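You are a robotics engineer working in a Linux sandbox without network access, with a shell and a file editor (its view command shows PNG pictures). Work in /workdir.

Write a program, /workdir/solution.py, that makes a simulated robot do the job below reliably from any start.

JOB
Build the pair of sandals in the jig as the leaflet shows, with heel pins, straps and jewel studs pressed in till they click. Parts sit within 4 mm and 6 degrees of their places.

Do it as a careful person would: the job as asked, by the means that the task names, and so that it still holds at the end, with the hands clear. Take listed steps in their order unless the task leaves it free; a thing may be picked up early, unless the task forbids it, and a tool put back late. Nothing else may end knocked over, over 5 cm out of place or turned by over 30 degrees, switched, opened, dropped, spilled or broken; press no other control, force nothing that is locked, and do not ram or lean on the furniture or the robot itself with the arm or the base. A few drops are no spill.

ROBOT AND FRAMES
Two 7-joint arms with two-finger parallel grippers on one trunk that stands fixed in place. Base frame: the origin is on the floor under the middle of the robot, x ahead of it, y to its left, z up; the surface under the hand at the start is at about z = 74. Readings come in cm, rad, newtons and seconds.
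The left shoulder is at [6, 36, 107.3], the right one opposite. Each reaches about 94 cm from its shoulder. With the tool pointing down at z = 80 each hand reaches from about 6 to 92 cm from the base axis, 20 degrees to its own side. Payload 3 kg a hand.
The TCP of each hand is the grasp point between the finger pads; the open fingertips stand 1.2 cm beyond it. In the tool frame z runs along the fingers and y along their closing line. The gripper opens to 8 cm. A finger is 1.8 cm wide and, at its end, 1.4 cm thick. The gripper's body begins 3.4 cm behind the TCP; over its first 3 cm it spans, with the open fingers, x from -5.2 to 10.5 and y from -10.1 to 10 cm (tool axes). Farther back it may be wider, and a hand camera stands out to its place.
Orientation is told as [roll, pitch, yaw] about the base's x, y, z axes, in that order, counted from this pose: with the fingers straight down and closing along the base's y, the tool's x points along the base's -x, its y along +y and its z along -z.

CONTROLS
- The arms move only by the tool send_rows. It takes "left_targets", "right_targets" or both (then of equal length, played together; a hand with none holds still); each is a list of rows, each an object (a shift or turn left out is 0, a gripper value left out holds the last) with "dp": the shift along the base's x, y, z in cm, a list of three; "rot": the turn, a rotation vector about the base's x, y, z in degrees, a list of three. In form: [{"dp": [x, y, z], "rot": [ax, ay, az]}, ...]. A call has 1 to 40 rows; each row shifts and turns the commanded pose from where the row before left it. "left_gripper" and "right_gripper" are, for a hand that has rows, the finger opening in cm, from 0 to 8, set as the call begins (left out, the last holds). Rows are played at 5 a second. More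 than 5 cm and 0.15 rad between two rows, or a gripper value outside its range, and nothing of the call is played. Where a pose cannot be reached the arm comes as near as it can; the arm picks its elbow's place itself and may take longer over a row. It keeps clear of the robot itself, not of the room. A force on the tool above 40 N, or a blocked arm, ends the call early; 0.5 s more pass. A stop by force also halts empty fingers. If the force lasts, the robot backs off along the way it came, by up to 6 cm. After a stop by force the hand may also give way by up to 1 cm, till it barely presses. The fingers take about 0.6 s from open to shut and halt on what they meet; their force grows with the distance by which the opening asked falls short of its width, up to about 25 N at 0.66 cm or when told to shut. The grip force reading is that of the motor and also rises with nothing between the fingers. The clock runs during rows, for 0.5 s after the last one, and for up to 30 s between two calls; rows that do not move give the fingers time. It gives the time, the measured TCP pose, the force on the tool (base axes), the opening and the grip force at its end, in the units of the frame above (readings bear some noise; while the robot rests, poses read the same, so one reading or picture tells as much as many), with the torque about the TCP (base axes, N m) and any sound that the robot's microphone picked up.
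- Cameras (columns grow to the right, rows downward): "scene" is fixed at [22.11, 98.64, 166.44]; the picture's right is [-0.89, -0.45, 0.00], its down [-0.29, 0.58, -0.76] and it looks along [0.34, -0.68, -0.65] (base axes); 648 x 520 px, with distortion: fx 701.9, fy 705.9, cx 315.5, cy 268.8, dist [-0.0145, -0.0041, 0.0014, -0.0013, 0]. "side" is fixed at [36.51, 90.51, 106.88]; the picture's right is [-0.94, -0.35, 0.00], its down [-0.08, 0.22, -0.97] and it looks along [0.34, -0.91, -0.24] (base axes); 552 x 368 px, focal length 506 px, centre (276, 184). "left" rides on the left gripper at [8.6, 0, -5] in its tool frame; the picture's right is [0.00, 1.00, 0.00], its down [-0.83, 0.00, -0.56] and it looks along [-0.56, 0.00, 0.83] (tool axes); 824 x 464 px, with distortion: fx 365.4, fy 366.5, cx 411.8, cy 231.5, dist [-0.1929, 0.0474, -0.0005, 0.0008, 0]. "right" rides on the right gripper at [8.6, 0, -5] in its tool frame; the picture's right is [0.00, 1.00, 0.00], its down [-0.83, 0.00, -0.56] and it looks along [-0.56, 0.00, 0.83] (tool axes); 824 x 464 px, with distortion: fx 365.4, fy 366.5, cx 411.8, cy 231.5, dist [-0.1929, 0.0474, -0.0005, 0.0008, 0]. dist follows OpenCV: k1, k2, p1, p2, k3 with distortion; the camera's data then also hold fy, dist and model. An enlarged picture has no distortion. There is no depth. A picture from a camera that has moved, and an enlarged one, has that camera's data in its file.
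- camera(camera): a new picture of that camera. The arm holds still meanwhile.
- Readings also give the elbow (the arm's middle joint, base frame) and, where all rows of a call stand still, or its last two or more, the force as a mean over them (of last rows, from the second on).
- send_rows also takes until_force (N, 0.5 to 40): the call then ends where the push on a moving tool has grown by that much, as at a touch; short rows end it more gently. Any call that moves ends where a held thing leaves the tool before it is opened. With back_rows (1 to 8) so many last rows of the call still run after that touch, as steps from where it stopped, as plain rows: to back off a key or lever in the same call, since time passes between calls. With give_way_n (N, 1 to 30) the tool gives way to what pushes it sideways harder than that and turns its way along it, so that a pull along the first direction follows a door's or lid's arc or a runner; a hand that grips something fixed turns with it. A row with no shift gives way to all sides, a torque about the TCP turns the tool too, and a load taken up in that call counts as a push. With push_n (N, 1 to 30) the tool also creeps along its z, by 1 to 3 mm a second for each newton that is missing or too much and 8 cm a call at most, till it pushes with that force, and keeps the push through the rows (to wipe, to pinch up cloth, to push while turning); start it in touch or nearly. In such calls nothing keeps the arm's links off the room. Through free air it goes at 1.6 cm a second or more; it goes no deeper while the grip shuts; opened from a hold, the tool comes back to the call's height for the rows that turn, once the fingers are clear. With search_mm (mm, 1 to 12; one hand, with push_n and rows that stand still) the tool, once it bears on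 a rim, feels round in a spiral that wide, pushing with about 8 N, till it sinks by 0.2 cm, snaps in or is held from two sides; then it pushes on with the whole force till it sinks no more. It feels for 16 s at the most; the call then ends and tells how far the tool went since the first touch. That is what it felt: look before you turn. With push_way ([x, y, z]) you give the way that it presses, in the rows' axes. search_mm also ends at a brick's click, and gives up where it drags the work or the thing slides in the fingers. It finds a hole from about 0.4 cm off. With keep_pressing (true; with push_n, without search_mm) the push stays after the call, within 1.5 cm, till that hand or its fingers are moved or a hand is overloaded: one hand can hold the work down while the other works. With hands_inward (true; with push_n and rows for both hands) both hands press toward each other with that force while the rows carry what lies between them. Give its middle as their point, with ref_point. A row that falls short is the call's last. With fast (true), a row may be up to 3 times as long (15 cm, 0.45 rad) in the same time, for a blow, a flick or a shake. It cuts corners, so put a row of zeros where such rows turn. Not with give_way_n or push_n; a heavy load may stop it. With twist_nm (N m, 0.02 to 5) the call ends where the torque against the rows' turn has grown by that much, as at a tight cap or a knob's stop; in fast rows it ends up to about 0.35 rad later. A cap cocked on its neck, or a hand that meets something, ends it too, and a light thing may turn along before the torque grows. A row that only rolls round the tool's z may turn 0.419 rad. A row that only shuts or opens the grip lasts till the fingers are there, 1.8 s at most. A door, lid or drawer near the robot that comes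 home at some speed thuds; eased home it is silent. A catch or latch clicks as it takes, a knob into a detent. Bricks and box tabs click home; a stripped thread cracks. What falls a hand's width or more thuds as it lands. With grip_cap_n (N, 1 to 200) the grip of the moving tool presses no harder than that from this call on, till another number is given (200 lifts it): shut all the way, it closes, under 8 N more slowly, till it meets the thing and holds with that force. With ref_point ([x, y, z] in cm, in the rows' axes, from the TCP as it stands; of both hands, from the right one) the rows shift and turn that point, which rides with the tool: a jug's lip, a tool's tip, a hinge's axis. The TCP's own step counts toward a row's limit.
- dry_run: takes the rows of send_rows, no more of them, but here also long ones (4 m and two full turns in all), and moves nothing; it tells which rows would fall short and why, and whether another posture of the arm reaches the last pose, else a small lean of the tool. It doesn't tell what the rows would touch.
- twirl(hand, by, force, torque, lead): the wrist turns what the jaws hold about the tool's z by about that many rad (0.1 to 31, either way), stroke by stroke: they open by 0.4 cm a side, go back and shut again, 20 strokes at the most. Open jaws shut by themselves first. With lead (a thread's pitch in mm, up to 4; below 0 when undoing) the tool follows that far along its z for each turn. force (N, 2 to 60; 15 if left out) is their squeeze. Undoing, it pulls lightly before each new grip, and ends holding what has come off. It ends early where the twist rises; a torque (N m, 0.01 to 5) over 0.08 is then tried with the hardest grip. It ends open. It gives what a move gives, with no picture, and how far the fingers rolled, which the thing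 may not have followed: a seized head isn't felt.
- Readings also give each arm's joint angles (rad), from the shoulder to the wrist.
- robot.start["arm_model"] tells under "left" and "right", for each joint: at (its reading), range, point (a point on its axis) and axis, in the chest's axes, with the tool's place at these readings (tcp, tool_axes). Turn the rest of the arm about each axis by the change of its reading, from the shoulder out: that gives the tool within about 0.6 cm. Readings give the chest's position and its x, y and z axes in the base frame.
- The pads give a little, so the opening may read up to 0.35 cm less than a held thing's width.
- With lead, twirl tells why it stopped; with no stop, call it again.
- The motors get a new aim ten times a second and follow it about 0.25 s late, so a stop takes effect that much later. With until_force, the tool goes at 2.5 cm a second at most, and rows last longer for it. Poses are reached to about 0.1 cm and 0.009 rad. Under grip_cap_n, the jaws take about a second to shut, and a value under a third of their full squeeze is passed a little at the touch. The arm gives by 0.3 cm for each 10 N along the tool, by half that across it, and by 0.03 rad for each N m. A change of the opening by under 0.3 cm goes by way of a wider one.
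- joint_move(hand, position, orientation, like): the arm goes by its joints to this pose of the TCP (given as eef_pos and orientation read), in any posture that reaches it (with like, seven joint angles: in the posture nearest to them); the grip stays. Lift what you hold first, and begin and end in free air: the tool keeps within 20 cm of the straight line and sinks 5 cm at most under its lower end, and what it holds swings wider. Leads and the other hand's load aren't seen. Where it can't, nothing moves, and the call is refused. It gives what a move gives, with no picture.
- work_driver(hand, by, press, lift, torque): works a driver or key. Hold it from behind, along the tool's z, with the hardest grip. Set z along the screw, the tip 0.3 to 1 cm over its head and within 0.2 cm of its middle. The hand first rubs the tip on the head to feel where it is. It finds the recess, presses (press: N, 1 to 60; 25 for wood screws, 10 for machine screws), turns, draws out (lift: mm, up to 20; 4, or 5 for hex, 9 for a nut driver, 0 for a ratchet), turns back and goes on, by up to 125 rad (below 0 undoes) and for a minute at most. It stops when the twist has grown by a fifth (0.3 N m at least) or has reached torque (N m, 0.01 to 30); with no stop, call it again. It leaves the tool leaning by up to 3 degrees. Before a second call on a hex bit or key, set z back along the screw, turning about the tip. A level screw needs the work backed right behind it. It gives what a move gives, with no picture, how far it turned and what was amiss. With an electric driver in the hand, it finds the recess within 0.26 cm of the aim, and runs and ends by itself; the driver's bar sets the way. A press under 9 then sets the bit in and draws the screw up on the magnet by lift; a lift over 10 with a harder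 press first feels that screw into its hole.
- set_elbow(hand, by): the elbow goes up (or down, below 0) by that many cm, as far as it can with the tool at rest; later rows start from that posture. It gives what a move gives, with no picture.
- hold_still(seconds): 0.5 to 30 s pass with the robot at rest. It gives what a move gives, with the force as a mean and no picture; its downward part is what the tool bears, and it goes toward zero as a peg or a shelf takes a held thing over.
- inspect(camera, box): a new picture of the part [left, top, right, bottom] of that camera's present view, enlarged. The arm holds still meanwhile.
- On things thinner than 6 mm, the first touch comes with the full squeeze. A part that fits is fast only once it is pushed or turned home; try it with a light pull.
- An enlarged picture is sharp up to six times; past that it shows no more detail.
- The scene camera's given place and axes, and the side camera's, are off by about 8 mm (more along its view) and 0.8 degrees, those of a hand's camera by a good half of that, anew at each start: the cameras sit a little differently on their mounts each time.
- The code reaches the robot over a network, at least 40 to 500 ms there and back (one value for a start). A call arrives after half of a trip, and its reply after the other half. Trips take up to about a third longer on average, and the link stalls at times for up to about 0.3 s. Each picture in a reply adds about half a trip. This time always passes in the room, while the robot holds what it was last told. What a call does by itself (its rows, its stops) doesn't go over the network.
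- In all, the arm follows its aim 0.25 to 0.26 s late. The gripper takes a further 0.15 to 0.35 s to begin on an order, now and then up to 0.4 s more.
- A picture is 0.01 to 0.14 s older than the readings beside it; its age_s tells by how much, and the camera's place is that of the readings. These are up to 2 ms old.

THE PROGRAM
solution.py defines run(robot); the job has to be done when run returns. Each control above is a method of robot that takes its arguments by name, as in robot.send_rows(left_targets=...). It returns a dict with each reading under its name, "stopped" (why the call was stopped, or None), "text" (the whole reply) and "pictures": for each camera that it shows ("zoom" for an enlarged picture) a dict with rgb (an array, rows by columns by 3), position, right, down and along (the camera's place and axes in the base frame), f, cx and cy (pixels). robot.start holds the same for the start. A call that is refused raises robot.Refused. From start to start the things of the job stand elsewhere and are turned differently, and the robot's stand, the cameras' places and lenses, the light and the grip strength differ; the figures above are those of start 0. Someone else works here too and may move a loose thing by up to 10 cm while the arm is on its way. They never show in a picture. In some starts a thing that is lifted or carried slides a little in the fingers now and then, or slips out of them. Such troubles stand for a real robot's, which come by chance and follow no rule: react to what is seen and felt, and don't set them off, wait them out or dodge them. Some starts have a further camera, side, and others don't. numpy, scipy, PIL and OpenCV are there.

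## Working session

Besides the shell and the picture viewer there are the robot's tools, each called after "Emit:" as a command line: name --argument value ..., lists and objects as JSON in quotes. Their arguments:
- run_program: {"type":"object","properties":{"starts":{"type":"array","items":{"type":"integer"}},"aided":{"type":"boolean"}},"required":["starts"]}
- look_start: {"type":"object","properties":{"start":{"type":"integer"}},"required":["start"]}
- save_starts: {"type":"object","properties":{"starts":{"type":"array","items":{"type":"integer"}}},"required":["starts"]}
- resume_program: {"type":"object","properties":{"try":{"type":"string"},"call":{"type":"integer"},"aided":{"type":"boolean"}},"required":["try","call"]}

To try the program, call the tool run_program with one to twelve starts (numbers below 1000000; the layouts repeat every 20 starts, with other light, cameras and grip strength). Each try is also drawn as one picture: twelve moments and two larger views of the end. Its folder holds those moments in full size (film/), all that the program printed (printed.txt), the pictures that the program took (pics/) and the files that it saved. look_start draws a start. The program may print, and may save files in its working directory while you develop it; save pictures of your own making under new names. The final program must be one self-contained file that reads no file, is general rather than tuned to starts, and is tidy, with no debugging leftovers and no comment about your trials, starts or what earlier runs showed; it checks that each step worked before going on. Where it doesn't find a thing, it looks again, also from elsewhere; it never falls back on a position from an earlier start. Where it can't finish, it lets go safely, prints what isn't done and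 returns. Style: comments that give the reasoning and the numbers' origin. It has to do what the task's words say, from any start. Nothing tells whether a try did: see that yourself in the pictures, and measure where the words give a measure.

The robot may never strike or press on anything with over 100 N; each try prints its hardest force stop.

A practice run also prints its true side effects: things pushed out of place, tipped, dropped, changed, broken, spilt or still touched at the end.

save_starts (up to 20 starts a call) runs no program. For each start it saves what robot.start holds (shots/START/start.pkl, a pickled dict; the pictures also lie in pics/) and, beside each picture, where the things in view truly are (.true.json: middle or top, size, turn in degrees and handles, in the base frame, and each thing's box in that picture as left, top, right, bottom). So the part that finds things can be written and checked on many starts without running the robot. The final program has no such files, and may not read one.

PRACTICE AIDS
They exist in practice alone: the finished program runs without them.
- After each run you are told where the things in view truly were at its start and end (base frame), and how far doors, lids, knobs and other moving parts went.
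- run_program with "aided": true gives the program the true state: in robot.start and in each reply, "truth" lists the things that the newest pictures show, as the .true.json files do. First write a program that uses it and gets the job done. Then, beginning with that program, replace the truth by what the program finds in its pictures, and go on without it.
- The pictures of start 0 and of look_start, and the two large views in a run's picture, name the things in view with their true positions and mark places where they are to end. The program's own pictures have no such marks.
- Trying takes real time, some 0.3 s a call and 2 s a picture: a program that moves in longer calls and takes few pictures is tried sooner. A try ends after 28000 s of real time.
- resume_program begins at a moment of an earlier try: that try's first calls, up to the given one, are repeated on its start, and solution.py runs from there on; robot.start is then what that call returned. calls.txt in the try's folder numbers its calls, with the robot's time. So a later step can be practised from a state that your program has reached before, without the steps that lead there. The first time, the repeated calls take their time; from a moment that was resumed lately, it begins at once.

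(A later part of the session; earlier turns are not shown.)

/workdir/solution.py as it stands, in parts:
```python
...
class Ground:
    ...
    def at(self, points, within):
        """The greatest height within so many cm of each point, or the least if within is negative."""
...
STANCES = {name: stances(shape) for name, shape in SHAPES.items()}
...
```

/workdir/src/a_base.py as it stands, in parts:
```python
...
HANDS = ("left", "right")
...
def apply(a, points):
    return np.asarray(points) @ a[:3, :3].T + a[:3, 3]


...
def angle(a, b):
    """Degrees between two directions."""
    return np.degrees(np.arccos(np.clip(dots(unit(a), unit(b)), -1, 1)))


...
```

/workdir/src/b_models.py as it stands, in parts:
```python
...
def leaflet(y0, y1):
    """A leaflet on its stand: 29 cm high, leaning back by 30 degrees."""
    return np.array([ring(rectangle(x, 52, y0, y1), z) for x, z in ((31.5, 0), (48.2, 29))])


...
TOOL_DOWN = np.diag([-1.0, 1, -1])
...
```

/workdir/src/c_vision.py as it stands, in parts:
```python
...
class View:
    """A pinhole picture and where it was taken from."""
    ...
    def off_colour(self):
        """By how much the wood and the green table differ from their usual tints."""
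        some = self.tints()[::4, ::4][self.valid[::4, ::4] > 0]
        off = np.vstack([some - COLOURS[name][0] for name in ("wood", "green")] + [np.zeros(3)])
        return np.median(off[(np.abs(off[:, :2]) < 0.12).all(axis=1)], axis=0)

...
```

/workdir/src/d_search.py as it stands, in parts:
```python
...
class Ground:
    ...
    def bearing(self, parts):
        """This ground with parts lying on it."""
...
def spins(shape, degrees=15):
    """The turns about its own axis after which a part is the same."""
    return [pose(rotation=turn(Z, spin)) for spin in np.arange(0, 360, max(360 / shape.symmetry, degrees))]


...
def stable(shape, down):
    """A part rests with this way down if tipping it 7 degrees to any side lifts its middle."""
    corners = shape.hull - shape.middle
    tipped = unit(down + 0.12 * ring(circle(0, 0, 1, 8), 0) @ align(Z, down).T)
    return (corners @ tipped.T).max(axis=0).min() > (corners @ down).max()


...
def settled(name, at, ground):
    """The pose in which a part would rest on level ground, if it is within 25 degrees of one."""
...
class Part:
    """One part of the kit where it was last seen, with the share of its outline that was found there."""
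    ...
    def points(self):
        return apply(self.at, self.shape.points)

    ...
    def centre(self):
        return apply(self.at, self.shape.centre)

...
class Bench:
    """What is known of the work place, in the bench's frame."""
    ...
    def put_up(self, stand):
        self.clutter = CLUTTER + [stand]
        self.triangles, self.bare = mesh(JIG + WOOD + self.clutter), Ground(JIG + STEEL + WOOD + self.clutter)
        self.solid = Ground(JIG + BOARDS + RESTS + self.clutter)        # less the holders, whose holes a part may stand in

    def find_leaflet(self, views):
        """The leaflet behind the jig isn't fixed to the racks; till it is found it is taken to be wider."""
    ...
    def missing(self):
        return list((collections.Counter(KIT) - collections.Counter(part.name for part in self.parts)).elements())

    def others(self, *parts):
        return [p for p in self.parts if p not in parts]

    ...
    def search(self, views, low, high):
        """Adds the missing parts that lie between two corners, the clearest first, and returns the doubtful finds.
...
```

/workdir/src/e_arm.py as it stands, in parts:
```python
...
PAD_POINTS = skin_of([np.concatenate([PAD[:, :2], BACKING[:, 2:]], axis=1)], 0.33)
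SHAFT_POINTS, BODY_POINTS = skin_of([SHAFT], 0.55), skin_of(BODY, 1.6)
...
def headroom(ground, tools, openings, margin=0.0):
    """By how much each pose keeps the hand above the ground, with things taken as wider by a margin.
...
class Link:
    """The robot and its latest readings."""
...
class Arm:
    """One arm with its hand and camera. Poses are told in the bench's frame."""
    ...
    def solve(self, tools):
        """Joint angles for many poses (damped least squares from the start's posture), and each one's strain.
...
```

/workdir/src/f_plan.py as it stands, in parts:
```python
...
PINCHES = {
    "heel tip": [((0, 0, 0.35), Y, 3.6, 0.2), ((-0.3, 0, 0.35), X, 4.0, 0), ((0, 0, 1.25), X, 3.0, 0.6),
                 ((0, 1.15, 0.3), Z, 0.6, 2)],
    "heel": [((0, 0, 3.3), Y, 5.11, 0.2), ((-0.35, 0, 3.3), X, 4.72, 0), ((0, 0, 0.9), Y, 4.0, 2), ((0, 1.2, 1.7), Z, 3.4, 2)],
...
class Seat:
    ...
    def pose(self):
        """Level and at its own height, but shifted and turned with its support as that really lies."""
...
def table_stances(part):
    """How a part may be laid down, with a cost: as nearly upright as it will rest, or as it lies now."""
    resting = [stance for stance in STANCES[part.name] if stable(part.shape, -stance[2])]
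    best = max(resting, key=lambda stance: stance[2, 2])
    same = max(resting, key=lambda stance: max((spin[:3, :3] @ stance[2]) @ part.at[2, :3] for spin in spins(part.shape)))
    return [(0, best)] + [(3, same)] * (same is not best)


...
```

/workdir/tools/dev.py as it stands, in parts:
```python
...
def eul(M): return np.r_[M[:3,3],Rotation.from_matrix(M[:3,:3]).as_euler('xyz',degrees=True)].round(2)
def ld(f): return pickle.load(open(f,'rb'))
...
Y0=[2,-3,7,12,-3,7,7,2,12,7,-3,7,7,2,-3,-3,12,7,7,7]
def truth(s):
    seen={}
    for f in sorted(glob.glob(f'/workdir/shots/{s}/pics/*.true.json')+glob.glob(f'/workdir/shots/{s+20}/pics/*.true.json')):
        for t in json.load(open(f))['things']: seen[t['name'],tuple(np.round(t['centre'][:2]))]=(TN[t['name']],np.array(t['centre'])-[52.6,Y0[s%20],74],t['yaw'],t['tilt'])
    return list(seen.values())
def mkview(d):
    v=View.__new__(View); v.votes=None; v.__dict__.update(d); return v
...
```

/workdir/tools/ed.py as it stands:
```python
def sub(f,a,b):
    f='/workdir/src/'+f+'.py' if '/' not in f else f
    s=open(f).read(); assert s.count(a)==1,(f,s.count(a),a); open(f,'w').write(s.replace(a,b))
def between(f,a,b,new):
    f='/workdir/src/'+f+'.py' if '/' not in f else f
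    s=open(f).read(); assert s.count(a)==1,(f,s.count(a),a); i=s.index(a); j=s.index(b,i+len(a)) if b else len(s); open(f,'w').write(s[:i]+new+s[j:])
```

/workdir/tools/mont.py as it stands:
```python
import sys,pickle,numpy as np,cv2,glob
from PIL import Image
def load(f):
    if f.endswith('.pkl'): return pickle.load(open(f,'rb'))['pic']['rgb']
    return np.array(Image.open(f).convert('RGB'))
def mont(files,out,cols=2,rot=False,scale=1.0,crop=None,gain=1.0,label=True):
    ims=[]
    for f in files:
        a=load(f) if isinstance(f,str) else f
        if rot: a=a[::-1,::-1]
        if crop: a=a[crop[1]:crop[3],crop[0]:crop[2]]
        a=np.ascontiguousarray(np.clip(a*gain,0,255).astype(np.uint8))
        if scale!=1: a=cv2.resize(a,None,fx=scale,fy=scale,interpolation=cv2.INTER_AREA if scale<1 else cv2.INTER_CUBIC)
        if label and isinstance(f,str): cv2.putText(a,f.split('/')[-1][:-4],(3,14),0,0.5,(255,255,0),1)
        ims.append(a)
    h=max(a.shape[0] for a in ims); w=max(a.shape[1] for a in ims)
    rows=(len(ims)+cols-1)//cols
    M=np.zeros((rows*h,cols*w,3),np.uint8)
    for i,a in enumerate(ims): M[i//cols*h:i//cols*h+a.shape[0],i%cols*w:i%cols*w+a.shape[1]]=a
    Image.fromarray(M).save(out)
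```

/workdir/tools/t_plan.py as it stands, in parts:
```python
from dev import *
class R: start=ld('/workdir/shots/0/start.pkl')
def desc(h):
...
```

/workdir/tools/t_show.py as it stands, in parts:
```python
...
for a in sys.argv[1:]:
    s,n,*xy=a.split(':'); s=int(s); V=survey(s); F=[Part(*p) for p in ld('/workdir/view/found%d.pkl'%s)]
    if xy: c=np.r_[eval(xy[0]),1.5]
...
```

```bash
cd /workdir/tools && export OMP_NUM_THREADS=1 && cat t_show.py && python - <<'E'
from ed import *
sub('f_plan','''    resting = [stance for stance in STANCES[part.name] if stable(part.shape, -stance[2])]
''','''    resting = STANCES[part.name][0 if stable(part.shape, -Z) else 1:]
''')
E
cat > t_dbg.py <<'E'
from dev import *
class R: start=ld('/workdir/shots/0/start.pkl')
def rep(ground,tool,op):
    half=op/2*Y; out=[]
    for nm,pts,w,ab in [('pad',np.r_[PAD_POINTS+half,(PAD_POINTS+half)*[1,-1,1]],.1,.04),('shaft',np.r_[SHAFT_POINTS+half,(SHAFT_POINTS+half)*[1,-1,1]],.1,.1),('body',BODY_POINTS,.6,.3)]:
        q=apply(tool,pts); r=q[:,2]-ground.at(q,w)-ab; i=r.argmin()
        if r[i]<0.1: out.append('%s %.2f at %s (tool %s)'%(nm,r[i],q[i].round(1),pts[i].round(1)))
    return '; '.join(out)
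for a in sys.argv[1:]:
    s,x,y=map(int,a.split(','))
    B=Bench(); B.put_up(leaflet(-21.4,21.4)); B.parts=[Part(*p) for p in ld('/workdir/view/found%d.pkl'%s)]
    for p in B.parts:
        l=settled(p.name,p.at,B.bare)
        if l is not None and angle(l[2,:3],p.at[2,:3])<(20 if p.name=='stud' else 5): p.at=l
    arms=[Arm(Link(R),h,pose((52.6,Y0[s%20],74))) for h in HANDS]
    p=min(B.parts,key=lambda p:np.linalg.norm(p.centre()[:2]-[x,y])); print('==',s,p.name,eul(p.at),round(p.score,2),[(q.name,q.centre().round(0)[:2].tolist()) for q in B.others(p) if np.linalg.norm(q.centre()-p.centre())<14])
    onjig=lambda q:not q.fitted and ((np.abs(q.points()[:,1])<11)&(q.points()[:,0]<22)&(q.points()[:,0]>-4)).any()
    g=B.bare.bearing([q for q in B.others(p) if onjig(p) or not onjig(q)]); G=grips_of(p.name)
    T=(np.array([p.at@sp for sp in spins(G.shape,15)])[:,None]@G.tools).reshape(-1,4,4); W=np.tile(G.widths,len(T)//len(G.tools))
    k=(angle(T[:,:3,2],-Z)<66); T,W=T[k],W[k]; r=headroom(g,T,W+.44); st=np.min([a.solve(T)[1] for a in arms],0)
    print('  room>0:',(r>0).sum(),'reach:',np.isfinite(st).sum(),'both',((r>0)&np.isfinite(st)).sum())
    r[~np.isfinite(st)]-=100
    for i in np.argsort(-r)[:4]: print('  ',W[i],eul(T[i]@pose(rotation=TOOL_DOWN)),round(st[i],1),rep(g,T[i],W[i]+.44))
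E
python t_dbg.py 0,27,-3 3,39,25 3,27,4 3,22,-44 3,38,-29 3,-1,39 3,38,-37
```

```text
from dev import *
# usage: s:name[:x,y] ...
ims=[]
for a in sys.argv[1:]:
    s,n,*xy=a.split(':'); s=int(s); V=survey(s); F=[Part(*p) for p in ld('/workdir/view/found%d.pkl'%s)]
    if xy: c=np.r_[eval(xy[0]),1.5]
    else: c=[x[1] for x in truth(s) if x[0]==n and not any(p.name==n and np.linalg.norm(p.centre()-x[1])<1 for p in F)][0]
    print(a,c,[x[2:] for x in truth(s) if np.linalg.norm(x[1]-c)<1])
    vs=best_views(SHAPES['heel'],pose(c-[0,0,1]),V,[FIXED],4)
    for k in range(5):
        if k>=len(vs): ims.append(np.zeros((10,10,3),np.uint8)); continue
        v=vs[k]; p=v.project(c); sc=300/(14*v.f/v.local(c)[2])
        ims.append(cv2.warpAffine(v.rgb,np.array([[-sc,0,200+p[0]*sc],[0,-sc,130+p[1]*sc]]),(400,260),flags=cv2.INTER_CUBIC))
    ims.pop()
mont(ims,'/workdir/view/a.png',4,gain=1.2)
== 0 heel tip [27.04 -3.11  0.4  -0.    0.    2.26] 0.88 [('heel tip', [26.0, 4.0]), ('pin', [20.0, 2.0]), ('heel', [27.0, -13.0]), ('stud', [14.0, -5.0])]
  room>0: 2 reach: 268 both 1
   3.6 [26.87 -3.12  1.84 -0.   -9.    2.26] 0.2 pad 0.08 at [26.4 -1.1  0.5] (tool [0.6 2.  1.2])
   3.6 [ 26.7   -3.13   1.8   -0.   -18.     2.26] 0.0 pad -0.00 at [26.5 -1.1  0.4] (tool [0.6 2.  1.2]); body -0.01 at [ 26.1 -13.4   5. ] (tool [  0.  -10.2  -3.4])
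   3.6 [ 27.24  -3.11   1.76  -0.   -18.     2.26] 0.0 pad -0.04 at [27.  -1.1  0.4] (tool [0.6 2.  1.2])
   3.6 [26.89 -3.12  1.69 -0.   -9.    2.26] 0.3 pad -0.07 at [26.5 -1.1  0.4] (tool [0.6 2.  1.2])
== 3 heel tip [ 38.56  24.34   0.2  -10.81  -5.26 -94.5 ] 0.62 []
  room>0: 0 reach: 53 both 0
   3.0 [ 38.27  24.55   2.29 -10.81 -60.75   4.95] 1.2 pad -11.79 at [39.4 21.3  2.5] (tool [-0.6 -3.1  1.2]); shaft -8.36 at [37.9 21.4  3.3] (tool [-0.6 -3.2 -0.5]); body -7.46 at [30.4 26.  -5.6] (tool [10.6  1.5 -3.2])
   3.0 [ 38.35  24.56   2.41  -5.81 -25.07  -2.03] 0.1 pad -11.96 at [39.2 21.3  2. ] (tool [-0.7 -3.1  1.1]); shaft -9.62 at [38.7 21.4  3.5] (tool [-0.9 -3.2 -0.5]); body -6.99 at [38.6 21.8  6.7] (tool [-2.1 -3.1 -3.4])
   3.0 [ 38.35  24.56   2.41   5.81  25.07 177.97] 0.6 pad -11.96 at [39.2 21.3  2. ] (tool [0.7 3.1 1.1]); shaft -9.62 at [38.7 21.4  3.5] (tool [ 0.9  3.2 -0.5]); body -6.99 at [38.6 21.8  6.7] (tool [ 2.1  3.1 -3.4])
   4.0 [  37.79   24.79    1.19    8.53   51.88 -177.77] 0.7 pad -12.05 at [38.7 21.1  1. ] (tool [0.4 3.6 1.2]); shaft -8.88 at [37.7 21.2  2.5] (tool [ 0.9  3.7 -0.5]); body -4.23 at [36.1 20.6  5.3] (tool [ 2.1  4.7 -3.4])
== 3 heel tip [27.22  4.01  0.4   0.    0.   -0.21] 0.94 [('heel', [26.0, 12.0]), ('tall strap', [20.0, 3.0]), ('pin', [19.0, -5.0])]
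  room>0: 3 reach: 248 both 3
   3.6 [27.22  4.01  1.85  0.    0.   -0.21] 0.0 
   3.6 [27.39  4.    1.84  0.    9.   -0.21] 1.3 pad 0.08 at [27.7  1.1  0.5] (tool [-0.6 -2.9  1.2])
   3.6 [27.04  4.01  1.84  0.   -9.   -0.21] 0.0 pad 0.08 at [26.7  1.1  0.5] (tool [ 0.6 -2.9  1.2])
   3.6 [ 26.88   4.01   1.8    0.   -18.    -0.21] 0.0 pad -0.00 at [26.7  1.1  0.4] (tool [ 0.6 -2.9  1.2])
== 3 heel [ 22.48 -43.87   0.61  -0.    -0.   -50.83] 0.87 []
  room>0: 12 reach: 233 both 0
   5.11 [ 22.4  -43.77   4.93   0.    36.   129.17] 0.4 pad -0.94 at [ 19.8 -46.3   3.6] (tool [-0.6  3.6  1.2])
   5.11 [ 22.4  -43.77   4.93  -0.   -36.   -50.83] 1.3 pad -0.94 at [ 19.8 -46.3   3.6] (tool [ 0.6 -3.6  1.2])
   5.11 [ 22.3  -43.65   4.9    0.    45.   129.17] 0.5 pad -0.96 at [ 19.2 -46.2   3.6] (tool [-0.9  4.   1. ])
   5.11 [ 22.2  -43.53   4.84   0.    54.   129.17] 0.7 pad -0.98 at [ 19.3 -46.3   3.6] (tool [-0.9  4.   1. ])
== 3 pin [ 40.13 -28.67   1.59  64.78  42.13  86.6 ] 0.73 [('low strap', [38.0, -37.0]), ('stud', [29.0, -25.0])]
  room>0: 207 reach: 477 both 0
   0.5 [  36.56  -29.57    1.47   -0.     36.42 -165.86] 0.5 pad 0.09 at [ 37.3 -31.3   0.1] (tool [-0.6  1.9  1.2]); body -0.36 at [ 34.3 -22.    5.4] (tool [ 2.1 -7.8 -3.4])
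   0.5 [  36.64  -29.55    1.35   -0.     36.42 -165.86] 0.5 pad -0.03 at [ 37.4 -31.3   0. ] (tool [-0.6  1.9  1.2]); body -0.48 at [ 34.4 -22.    5.3] (tool [ 2.1 -7.8 -3.4])
   0.5 [  36.28  -29.64    1.01   -0.     36.42 -165.86] 0.5 pad -0.36 at [ 37.  -31.4  -0.3] (tool [-0.6  1.9  1.2]); body -0.53 at [ 33.7 -20.6   5. ] (tool [ 2.1 -9.4 -3.4])
   0.5 [  36.76  -29.52    1.19   -0.     36.42 -165.86] 0.5 pad -0.19 at [ 37.5 -31.3  -0.1] (tool [-0.6  1.9  1.2]); body -0.93 at [ 34.5 -22.    5.2] (tool [ 2.1 -7.8 -3.4])
== 3 stud [ -0.56  38.97   0.56   3.46  34.63 109.43] 0.74 []
  room>0: 5 reach: 4131 both 5
   2.0 [-0.68 38.9   1.81 -5.92 16.29 93.44] 0.2 pad 0.09 at [-2.9 37.8  0.5] (tool [0.6 2.4 1.2]); body 0.09 at [ 5.  42.4  5.1] (tool [-2.1 -6.3 -3.4])
   2.0 [-0.72 39.27  1.89 -5.73  7.33 94.38] 0.1 body 0.06 at [-2.5 37.5  5.4] (tool [ 2.1  1.6 -3.4])
   2.0 [ -0.72  39.27   1.89   5.73  -7.33 -85.62] 0.0 body 0.06 at [-2.5 37.5  5.4] (tool [-2.1 -1.6 -3.4])
   2.0 [-0.74 39.74  1.63 -5.73  7.33 94.38] 0.1 pad 0.03 at [-3.2 39.9  0.1] (tool [-0.6  2.6  1.2]); body 0.03 at [ 1.8 42.5  5. ] (tool [-2.1 -3.1 -3.4])
== 3 low strap [ 38.42 -36.95   0.92   0.    -0.    20.47] 0.79 [('pin', [38.0, -29.0])]
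  room>0: 1380 reach: 50 both 19
   6.16 [  38.45  -36.93    2.87    0.     27.   -159.53] 1.5 
   6.16 [  37.95  -37.12    2.82    0.     27.   -159.53] 1.4 
   6.16 [  38.02  -37.1     2.69    0.     27.   -159.53] 1.4 
   6.16 [ 37.71 -37.21   2.54   0.   -18.    20.47] 1.3 
```

```bash
cd /workdir/tools && export OMP_NUM_THREADS=1 && python - <<'E'
from ed import *
sub('f_plan','''    "heel tip": [((0, 0, 0.35), Y, 3.6, 0.2), ((-0.3, 0, 0.35), X, 4.0, 0), ((0, 0, 1.25), X, 3.0, 0.6),
                 ((0, 1.15, 0.3), Z, 0.6, 2)],''','''    "heel tip": [((0, 0, 0.3), Y, 3.6, 0.2), ((0, 0, 0.46), Y, 3.6, 0.7), ((-0.3, 0, 0.3), X, 4.0, 0),
                 ((-0.3, 0, 0.46), X, 4.0, 0.5), ((0, 0, 1.25), X, 3.0, 0.6), ((0, 1.15, 0.3), Z, 0.6, 2)],''')
between('/workdir/tools/dev.py','def mkview(d):',None,'''old_survey=survey
def mkview(d):
    v=View.__new__(View); v.votes=None; v.cast=np.zeros(3); v.__dict__.update(d); return v
def survey(s):
    f=sorted(glob.glob('/workdir/runs/*_start%d/survey.pkl'%s))
    V=[mkview(x) for x in ld(f[-1])['views']] if f else old_survey(s)
    for h in HANDS:
        own=[v for v in V if v.hand==h]
        for v in own: v.cast=np.zeros(3)
        c=np.median([v.off_colour() for v in own],0)
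        for v in own: v.cast=c
    return V
def world(s):
    d=ld('/workdir/view/world%d.pkl'%s); B=Bench(); B.put_up(d['leaf']); B.parts=[Part(*p) for p in d['parts']]; return B
''')
E
cat > t_det.py <<'E'
from dev import *
for s in map(int,sys.argv[1:]):
    V=survey(s); T=truth(s%20); t=time.time(); B=Bench(); B.find_leaflet(V); t1=time.time()-t
    doubt=B.search(V,(-20,-48),(47,48)); line='leaf %.1f'%(B.clutter[-1][0,:,1].mean())
    def d(p): 
        c=[(np.linalg.norm(p.centre()-x[1]),x[3]) for x in T if x[0]==p.name] or [(99,0)]
        return min(c)
    for p in B.parts:
        dd,tl=d(p); ta=angle(p.at[:3,2],Z)
        if (dd>.5 and not (dd>15 and p.name in('stud','low strap'))) or (dd<.5 and abs(ta-tl)>10) or p.score<.68: line+=' | %s %.2f d%.1f t%d/%d'%(p.name,p.score,dd,ta,tl)
    miss=B.missing()
    for n in set(miss): line+=' || MISS %s x%d'%(n,miss.count(n))+''.join(' (%.2f d%.1f %s)'%(p.score,d(p)[0],p.centre().round()[:2]) for p in [p for p in doubt if p.name==n][:3])
    print(s,'%.0fs'%(time.time()-t),line,flush=True)
    pickle.dump(dict(leaf=B.clutter[-1],parts=[(p.name,p.at,p.score) for p in B.parts]),open('/workdir/view/world%d.pkl'%s,'wb'))
E
(nohup python t_det.py 0 1 2 3 4 5 6 7 8 9 > /tmp/det_a.txt 2>&1 &) ; (nohup python t_det.py 10 11 12 13 14 15 16 17 18 19 > /tmp/det_b.txt 2>&1 &) ; sleep 20; cat /tmp/det_?.txt
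```

```text
(no output)
```

```bash
cd /workdir && cat /tmp/det_?.txt; cat tools/xlib.py | head -60; grep -rhi "stopped\|sound" runs/*/printed.txt | head
```

```text
import numpy as np, pickle, time, json
from scipy.spatial.transform import Rotation as Rot
R0 = np.diag([-1.0, 1.0, -1.0])
def rpy2R(o): return Rot.from_euler('xyz', o).as_matrix() @ R0
def RZ(d): return Rot.from_euler('z', d, degrees=True).as_matrix()
def RY(d): return Rot.from_euler('y', d, degrees=True).as_matrix()
def RX(d): return Rot.from_euler('x', d, degrees=True).as_matrix()
class X:
    def __init__(s, robot):
        s.r = robot; s.last = robot.start; s.n = 0
    def pose(s, h):
        return np.array(s.last[h + '_eef_pos'], float), rpy2R(s.last[h + '_orientation'])
    def rows(s, h, p, R, step=4.5, astep=8.0):
        p0, R0_ = s.pose(h)
        d = np.array(p, float) - p0
        rv = Rot.from_matrix(R @ R0_.T).as_rotvec(degrees=True)
        n = int(max(1, np.ceil(np.linalg.norm(d) / step), np.ceil(np.linalg.norm(rv) / astep)))
        return [dict(dp=(d / n).tolist(), rot=(rv / n).tolist()) for _ in range(n)]
    def go(s, h, p, R, grip=None, step=4.5, astep=8.0, **kw):
        rows = s.rows(h, p, R, step, astep)
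        while rows:
            a = {h + '_targets': rows[:40]}; rows = rows[40:]
            if grip is not None: a[h + '_gripper'] = grip
            s.last = s.r.send_rows(**a, **kw)
            if s.last['stopped']: print('stopped', s.last['stopped']); break
        return s.last
    def go2(s, pl, Rl, pr, Rr):
        n = max(len(s.rows('left', pl, Rl)), len(s.rows('right', pr, Rr)))
        a = {}
        for h, p, R in (('left', pl, Rl), ('right', pr, Rr)):
            p0, R_ = s.pose(h)
            a[h + '_targets'] = [dict(dp=((np.array(p) - p0) / n).tolist(), rot=(Rot.from_matrix(R @ R_.T).as_rotvec(degrees=True) / n).tolist())] * n + [{}] * 2
        s.last = s.r.send_rows(**a)
        if s.last['stopped']: print('stopped', s.last['stopped'])
    def snap(s, cam, name, box=None):
        r = s.r.camera(camera=cam) if box is None else s.r.inspect(camera=cam, box=box)
        pic = r['pictures'][cam if box is None else 'zoom']
        pickle.dump(dict(pic=pic, truth=r.get('truth'), rd={k: v for k, v in s.last.items() if k not in ('pictures', 'truth', 'arm_model')}), open(name + '.pkl', 'wb'))
        return r
    def campose(s, h):
        p, R = s.pose(h)
        return p + R @ np.array([8.6, 0, -5]), R @ CAMR
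    def zoom_at(s, h, P, half, name):
        """zoomed picture around world point P showing +-half cm vertically"""
        c, Rc = s.campose(h)
        q = Rc.T @ (np.array(P, float) - c)
        I = s.r.start['pictures'][h]
        k = I['dist']; x, y = q[0] / q[2], q[1] / q[2]; r2 = x * x + y * y
        g = 1 + k[0] * r2 + k[1] * r2 * r2
        u, v = I['cx'] + I['f'] * x * g, I['cy'] + I['fy'] * y * g
        hv = max(half / q[2] * I['f'] * g, 20); hu = hv * 1.7
        H, W = I['rgb'].shape[:2]
        b = [int(max(0, u - hu)), int(max(0, v - hv)), int(min(W, u + hu)), int(min(H, v + hv))]
        return s.snap(h, name, b)
    def look(s, h, P, dist, yaw, pitch, off=14.0):
        """tool yaw/pitch; put P on a ray `off` degrees above the picture centre"""
        R = RZ(yaw) @ RY(pitch) @ R0
        Rc = R @ CAMR
        ray = Rc @ np.array([0, -np.sin(np.radians(off)), np.cos(np.radians(off))])
        c = np.array(P, float) - ray * dist
{'stopped': None, 'time_s': 2.6, 'left_eef_pos': [61.78, 2.42, 104.21], 'left_orientation': [-0.002, -0.435, 0.005], 'left_wrist_force': [-0.2, -0.5, -0.4], 'left_ft_torque': [0.06, 0.0, 0.0], 'left_opening': 8.01, 'left_gripper_force': 0.0, 'left_joint angles': [0.286, 0.197, 0.295, 2.014, -0.501, 0.623, 0.932], 'left_elbow': [18.54, 29.85, 136.71], 'right_eef_pos': [52.98, -27.76, 102.82], 'right_orientation': [0.0, 0.0, 0.0], 'right_wrist_force': [-0.1, 0.9, 0.0], 'right_ft_torque': [-0.01, 0.0, 0.03], 'right_opening': 8.0, 'right_gripper_force': 0.1, 'right_joint angles': [0.091, -0.159, 0.08, 2.368, 0.016, 0.932, 0.161], 'right_elbow': [8.79, -35.47, 139.79], "left joints allow a turn about the tool's z of": [4.712, -1.222], 'chest position': [0.01, -0.01, 107.3], 'chest axes': [[1.0, 0.0, 0.0], [0.0, 1.0, 0.0], [0.0, 0.0,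 1.0]], 'truth': [{'name': 'heel tip', 'centre': [78.9, 6.4, 75.3], 'size': [4.0, 3.6, 1.8], 'yaw': -14.0, 'tilt': 0, 'foot_top_z': [74.4, 76.2]}, {'name': 'pegged heel', 'centre': [73.5, 19.8, 76.6], 'size': [4.7, 5.1, 4.4], 'yaw': 22.0, 'tilt': 0, 'foot_top_z': [74.4, 78.8]}, {'name': 'left slotted sole', 'centre': [57.1, 9.2, 76.7], 'size': [22.6, 7.8, 4.6], 'yaw': -105.0, 'tilt': 20, 'foot_top_z': [70.5, 82.8]}, {'name': 'bent shank', 'centre': [63.0, 38.9, 75.2], 'size': [10.3, 1.5, 3.4], 'yaw': 22.0, 'tilt': 5, 'foot_top_z': [73.0, 77.4]}, {'name': 'left footbed', 'centre': [61.1, 29.6, 77.2], 'size': [22.6, 7.7, 4.5], 'yaw': 0.0, 'tilt': 0, 'foot_top_z': [75.0, 79.5]}, {'name': 'heel tip', 'centre': [79.3, -1.1, 75.3], 'size': [4.0, 3.6, 1.8], 'yaw': 2.0, 'tilt': 0, 'foot_top_z': [74.4, 76.2]}, {'name': 'pegged heel', 'centre': [79.1, -10.7, 76.6], 'size': [4.7, 5.1, 4.4], 'yaw': 2.0, 'tilt': 0, 'foot_top_z': [74.4, 78.8]}, {'name': 'right slotted sole', 'centre': [61.1, -14.5, 77.3], 'size': [22.6, 7.8, 4.6], 'yaw': 0.0, 'tilt': 0, 'foot_top_z': [75.0, 79.6]}, {'name': 'bent shank', 'centre': [60.0, -37.8, 74.1], 'size': [10.3, 1.5, 3.4], 'yaw': -174.0, 'tilt': 18, 'foot_top_z': [70.9, 77.3]}, {'name': 'right footbed', 'centre': [61.1, -25.6, 77.2], 'size': [22.6, 7.7, 4.5], 'yaw': 0.0, 'tilt': 0, 'foot_top_z': [75.0, 79.5]}, {'name': 'padded heel pin', 'centre': [72.9, 3.8, 75.7], 'size': [3.4, 3.4, 5.2], 'yaw': -174.0, 'tilt': 71, 'foot_top_z': [73.3, 78.2]}, {'name': 'tall silver strap', 'centre': [82.5, 32.2, 77.0], 'size': [2.4, 7.0, 5.5], 'yaw': -75.0, 'tilt': 4, 'foot_top_z': [74.0, 80.0]}, {'name': 'low glitter strap', 'centre': [90.1, 30.7, 75.9], 'size': [1.8, 6.2, 3.8], 'yaw': 28.0, 'tilt': 0, 'foot_top_z': [74.0, 77.8]}, {'name': 'jewel stud', 'centre':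 [77.6, 42.4, 74.8], 'size': [2.0, 2.0, 1.6], 'yaw': -3.0, 'tilt': 0, 'foot_top_z': [74.0, 75.6]}, {'name': 'padded heel pin', 'centre': [89.9, -30.7, 74.9], 'size': [3.4, 3.4, 5.2], 'yaw': 37.0, 'tilt': 71, 'foot_top_z': [72.4, 77.5]}, {'name': 'tall silver strap', 'centre': [93.8, -32.3, 76.8], 'size': [2.4, 7.0, 5.5], 'yaw': 97.0, 'tilt': 0, 'foot_top_z': [74.0, 79.5]}], 'pictures': []}
{'stopped': None, 'text': 'every row is in reach', 'every row is in reach': '', 'pictures': {}} 3.651653528213501
{'stopped': None, 'text': 'left hand would fall short: row 2 (row 2: the arm is stretched; short by 2.5 cm and 0.0 rad; no clear posture reaches the last pose from here)', 'left hand would fall short': 'row 2 (row 2: the arm is stretched; short by 2.5 cm and 0.0 rad; no clear posture reaches the last pose from here)', 'pictures': {}} 1.1238834857940674
```

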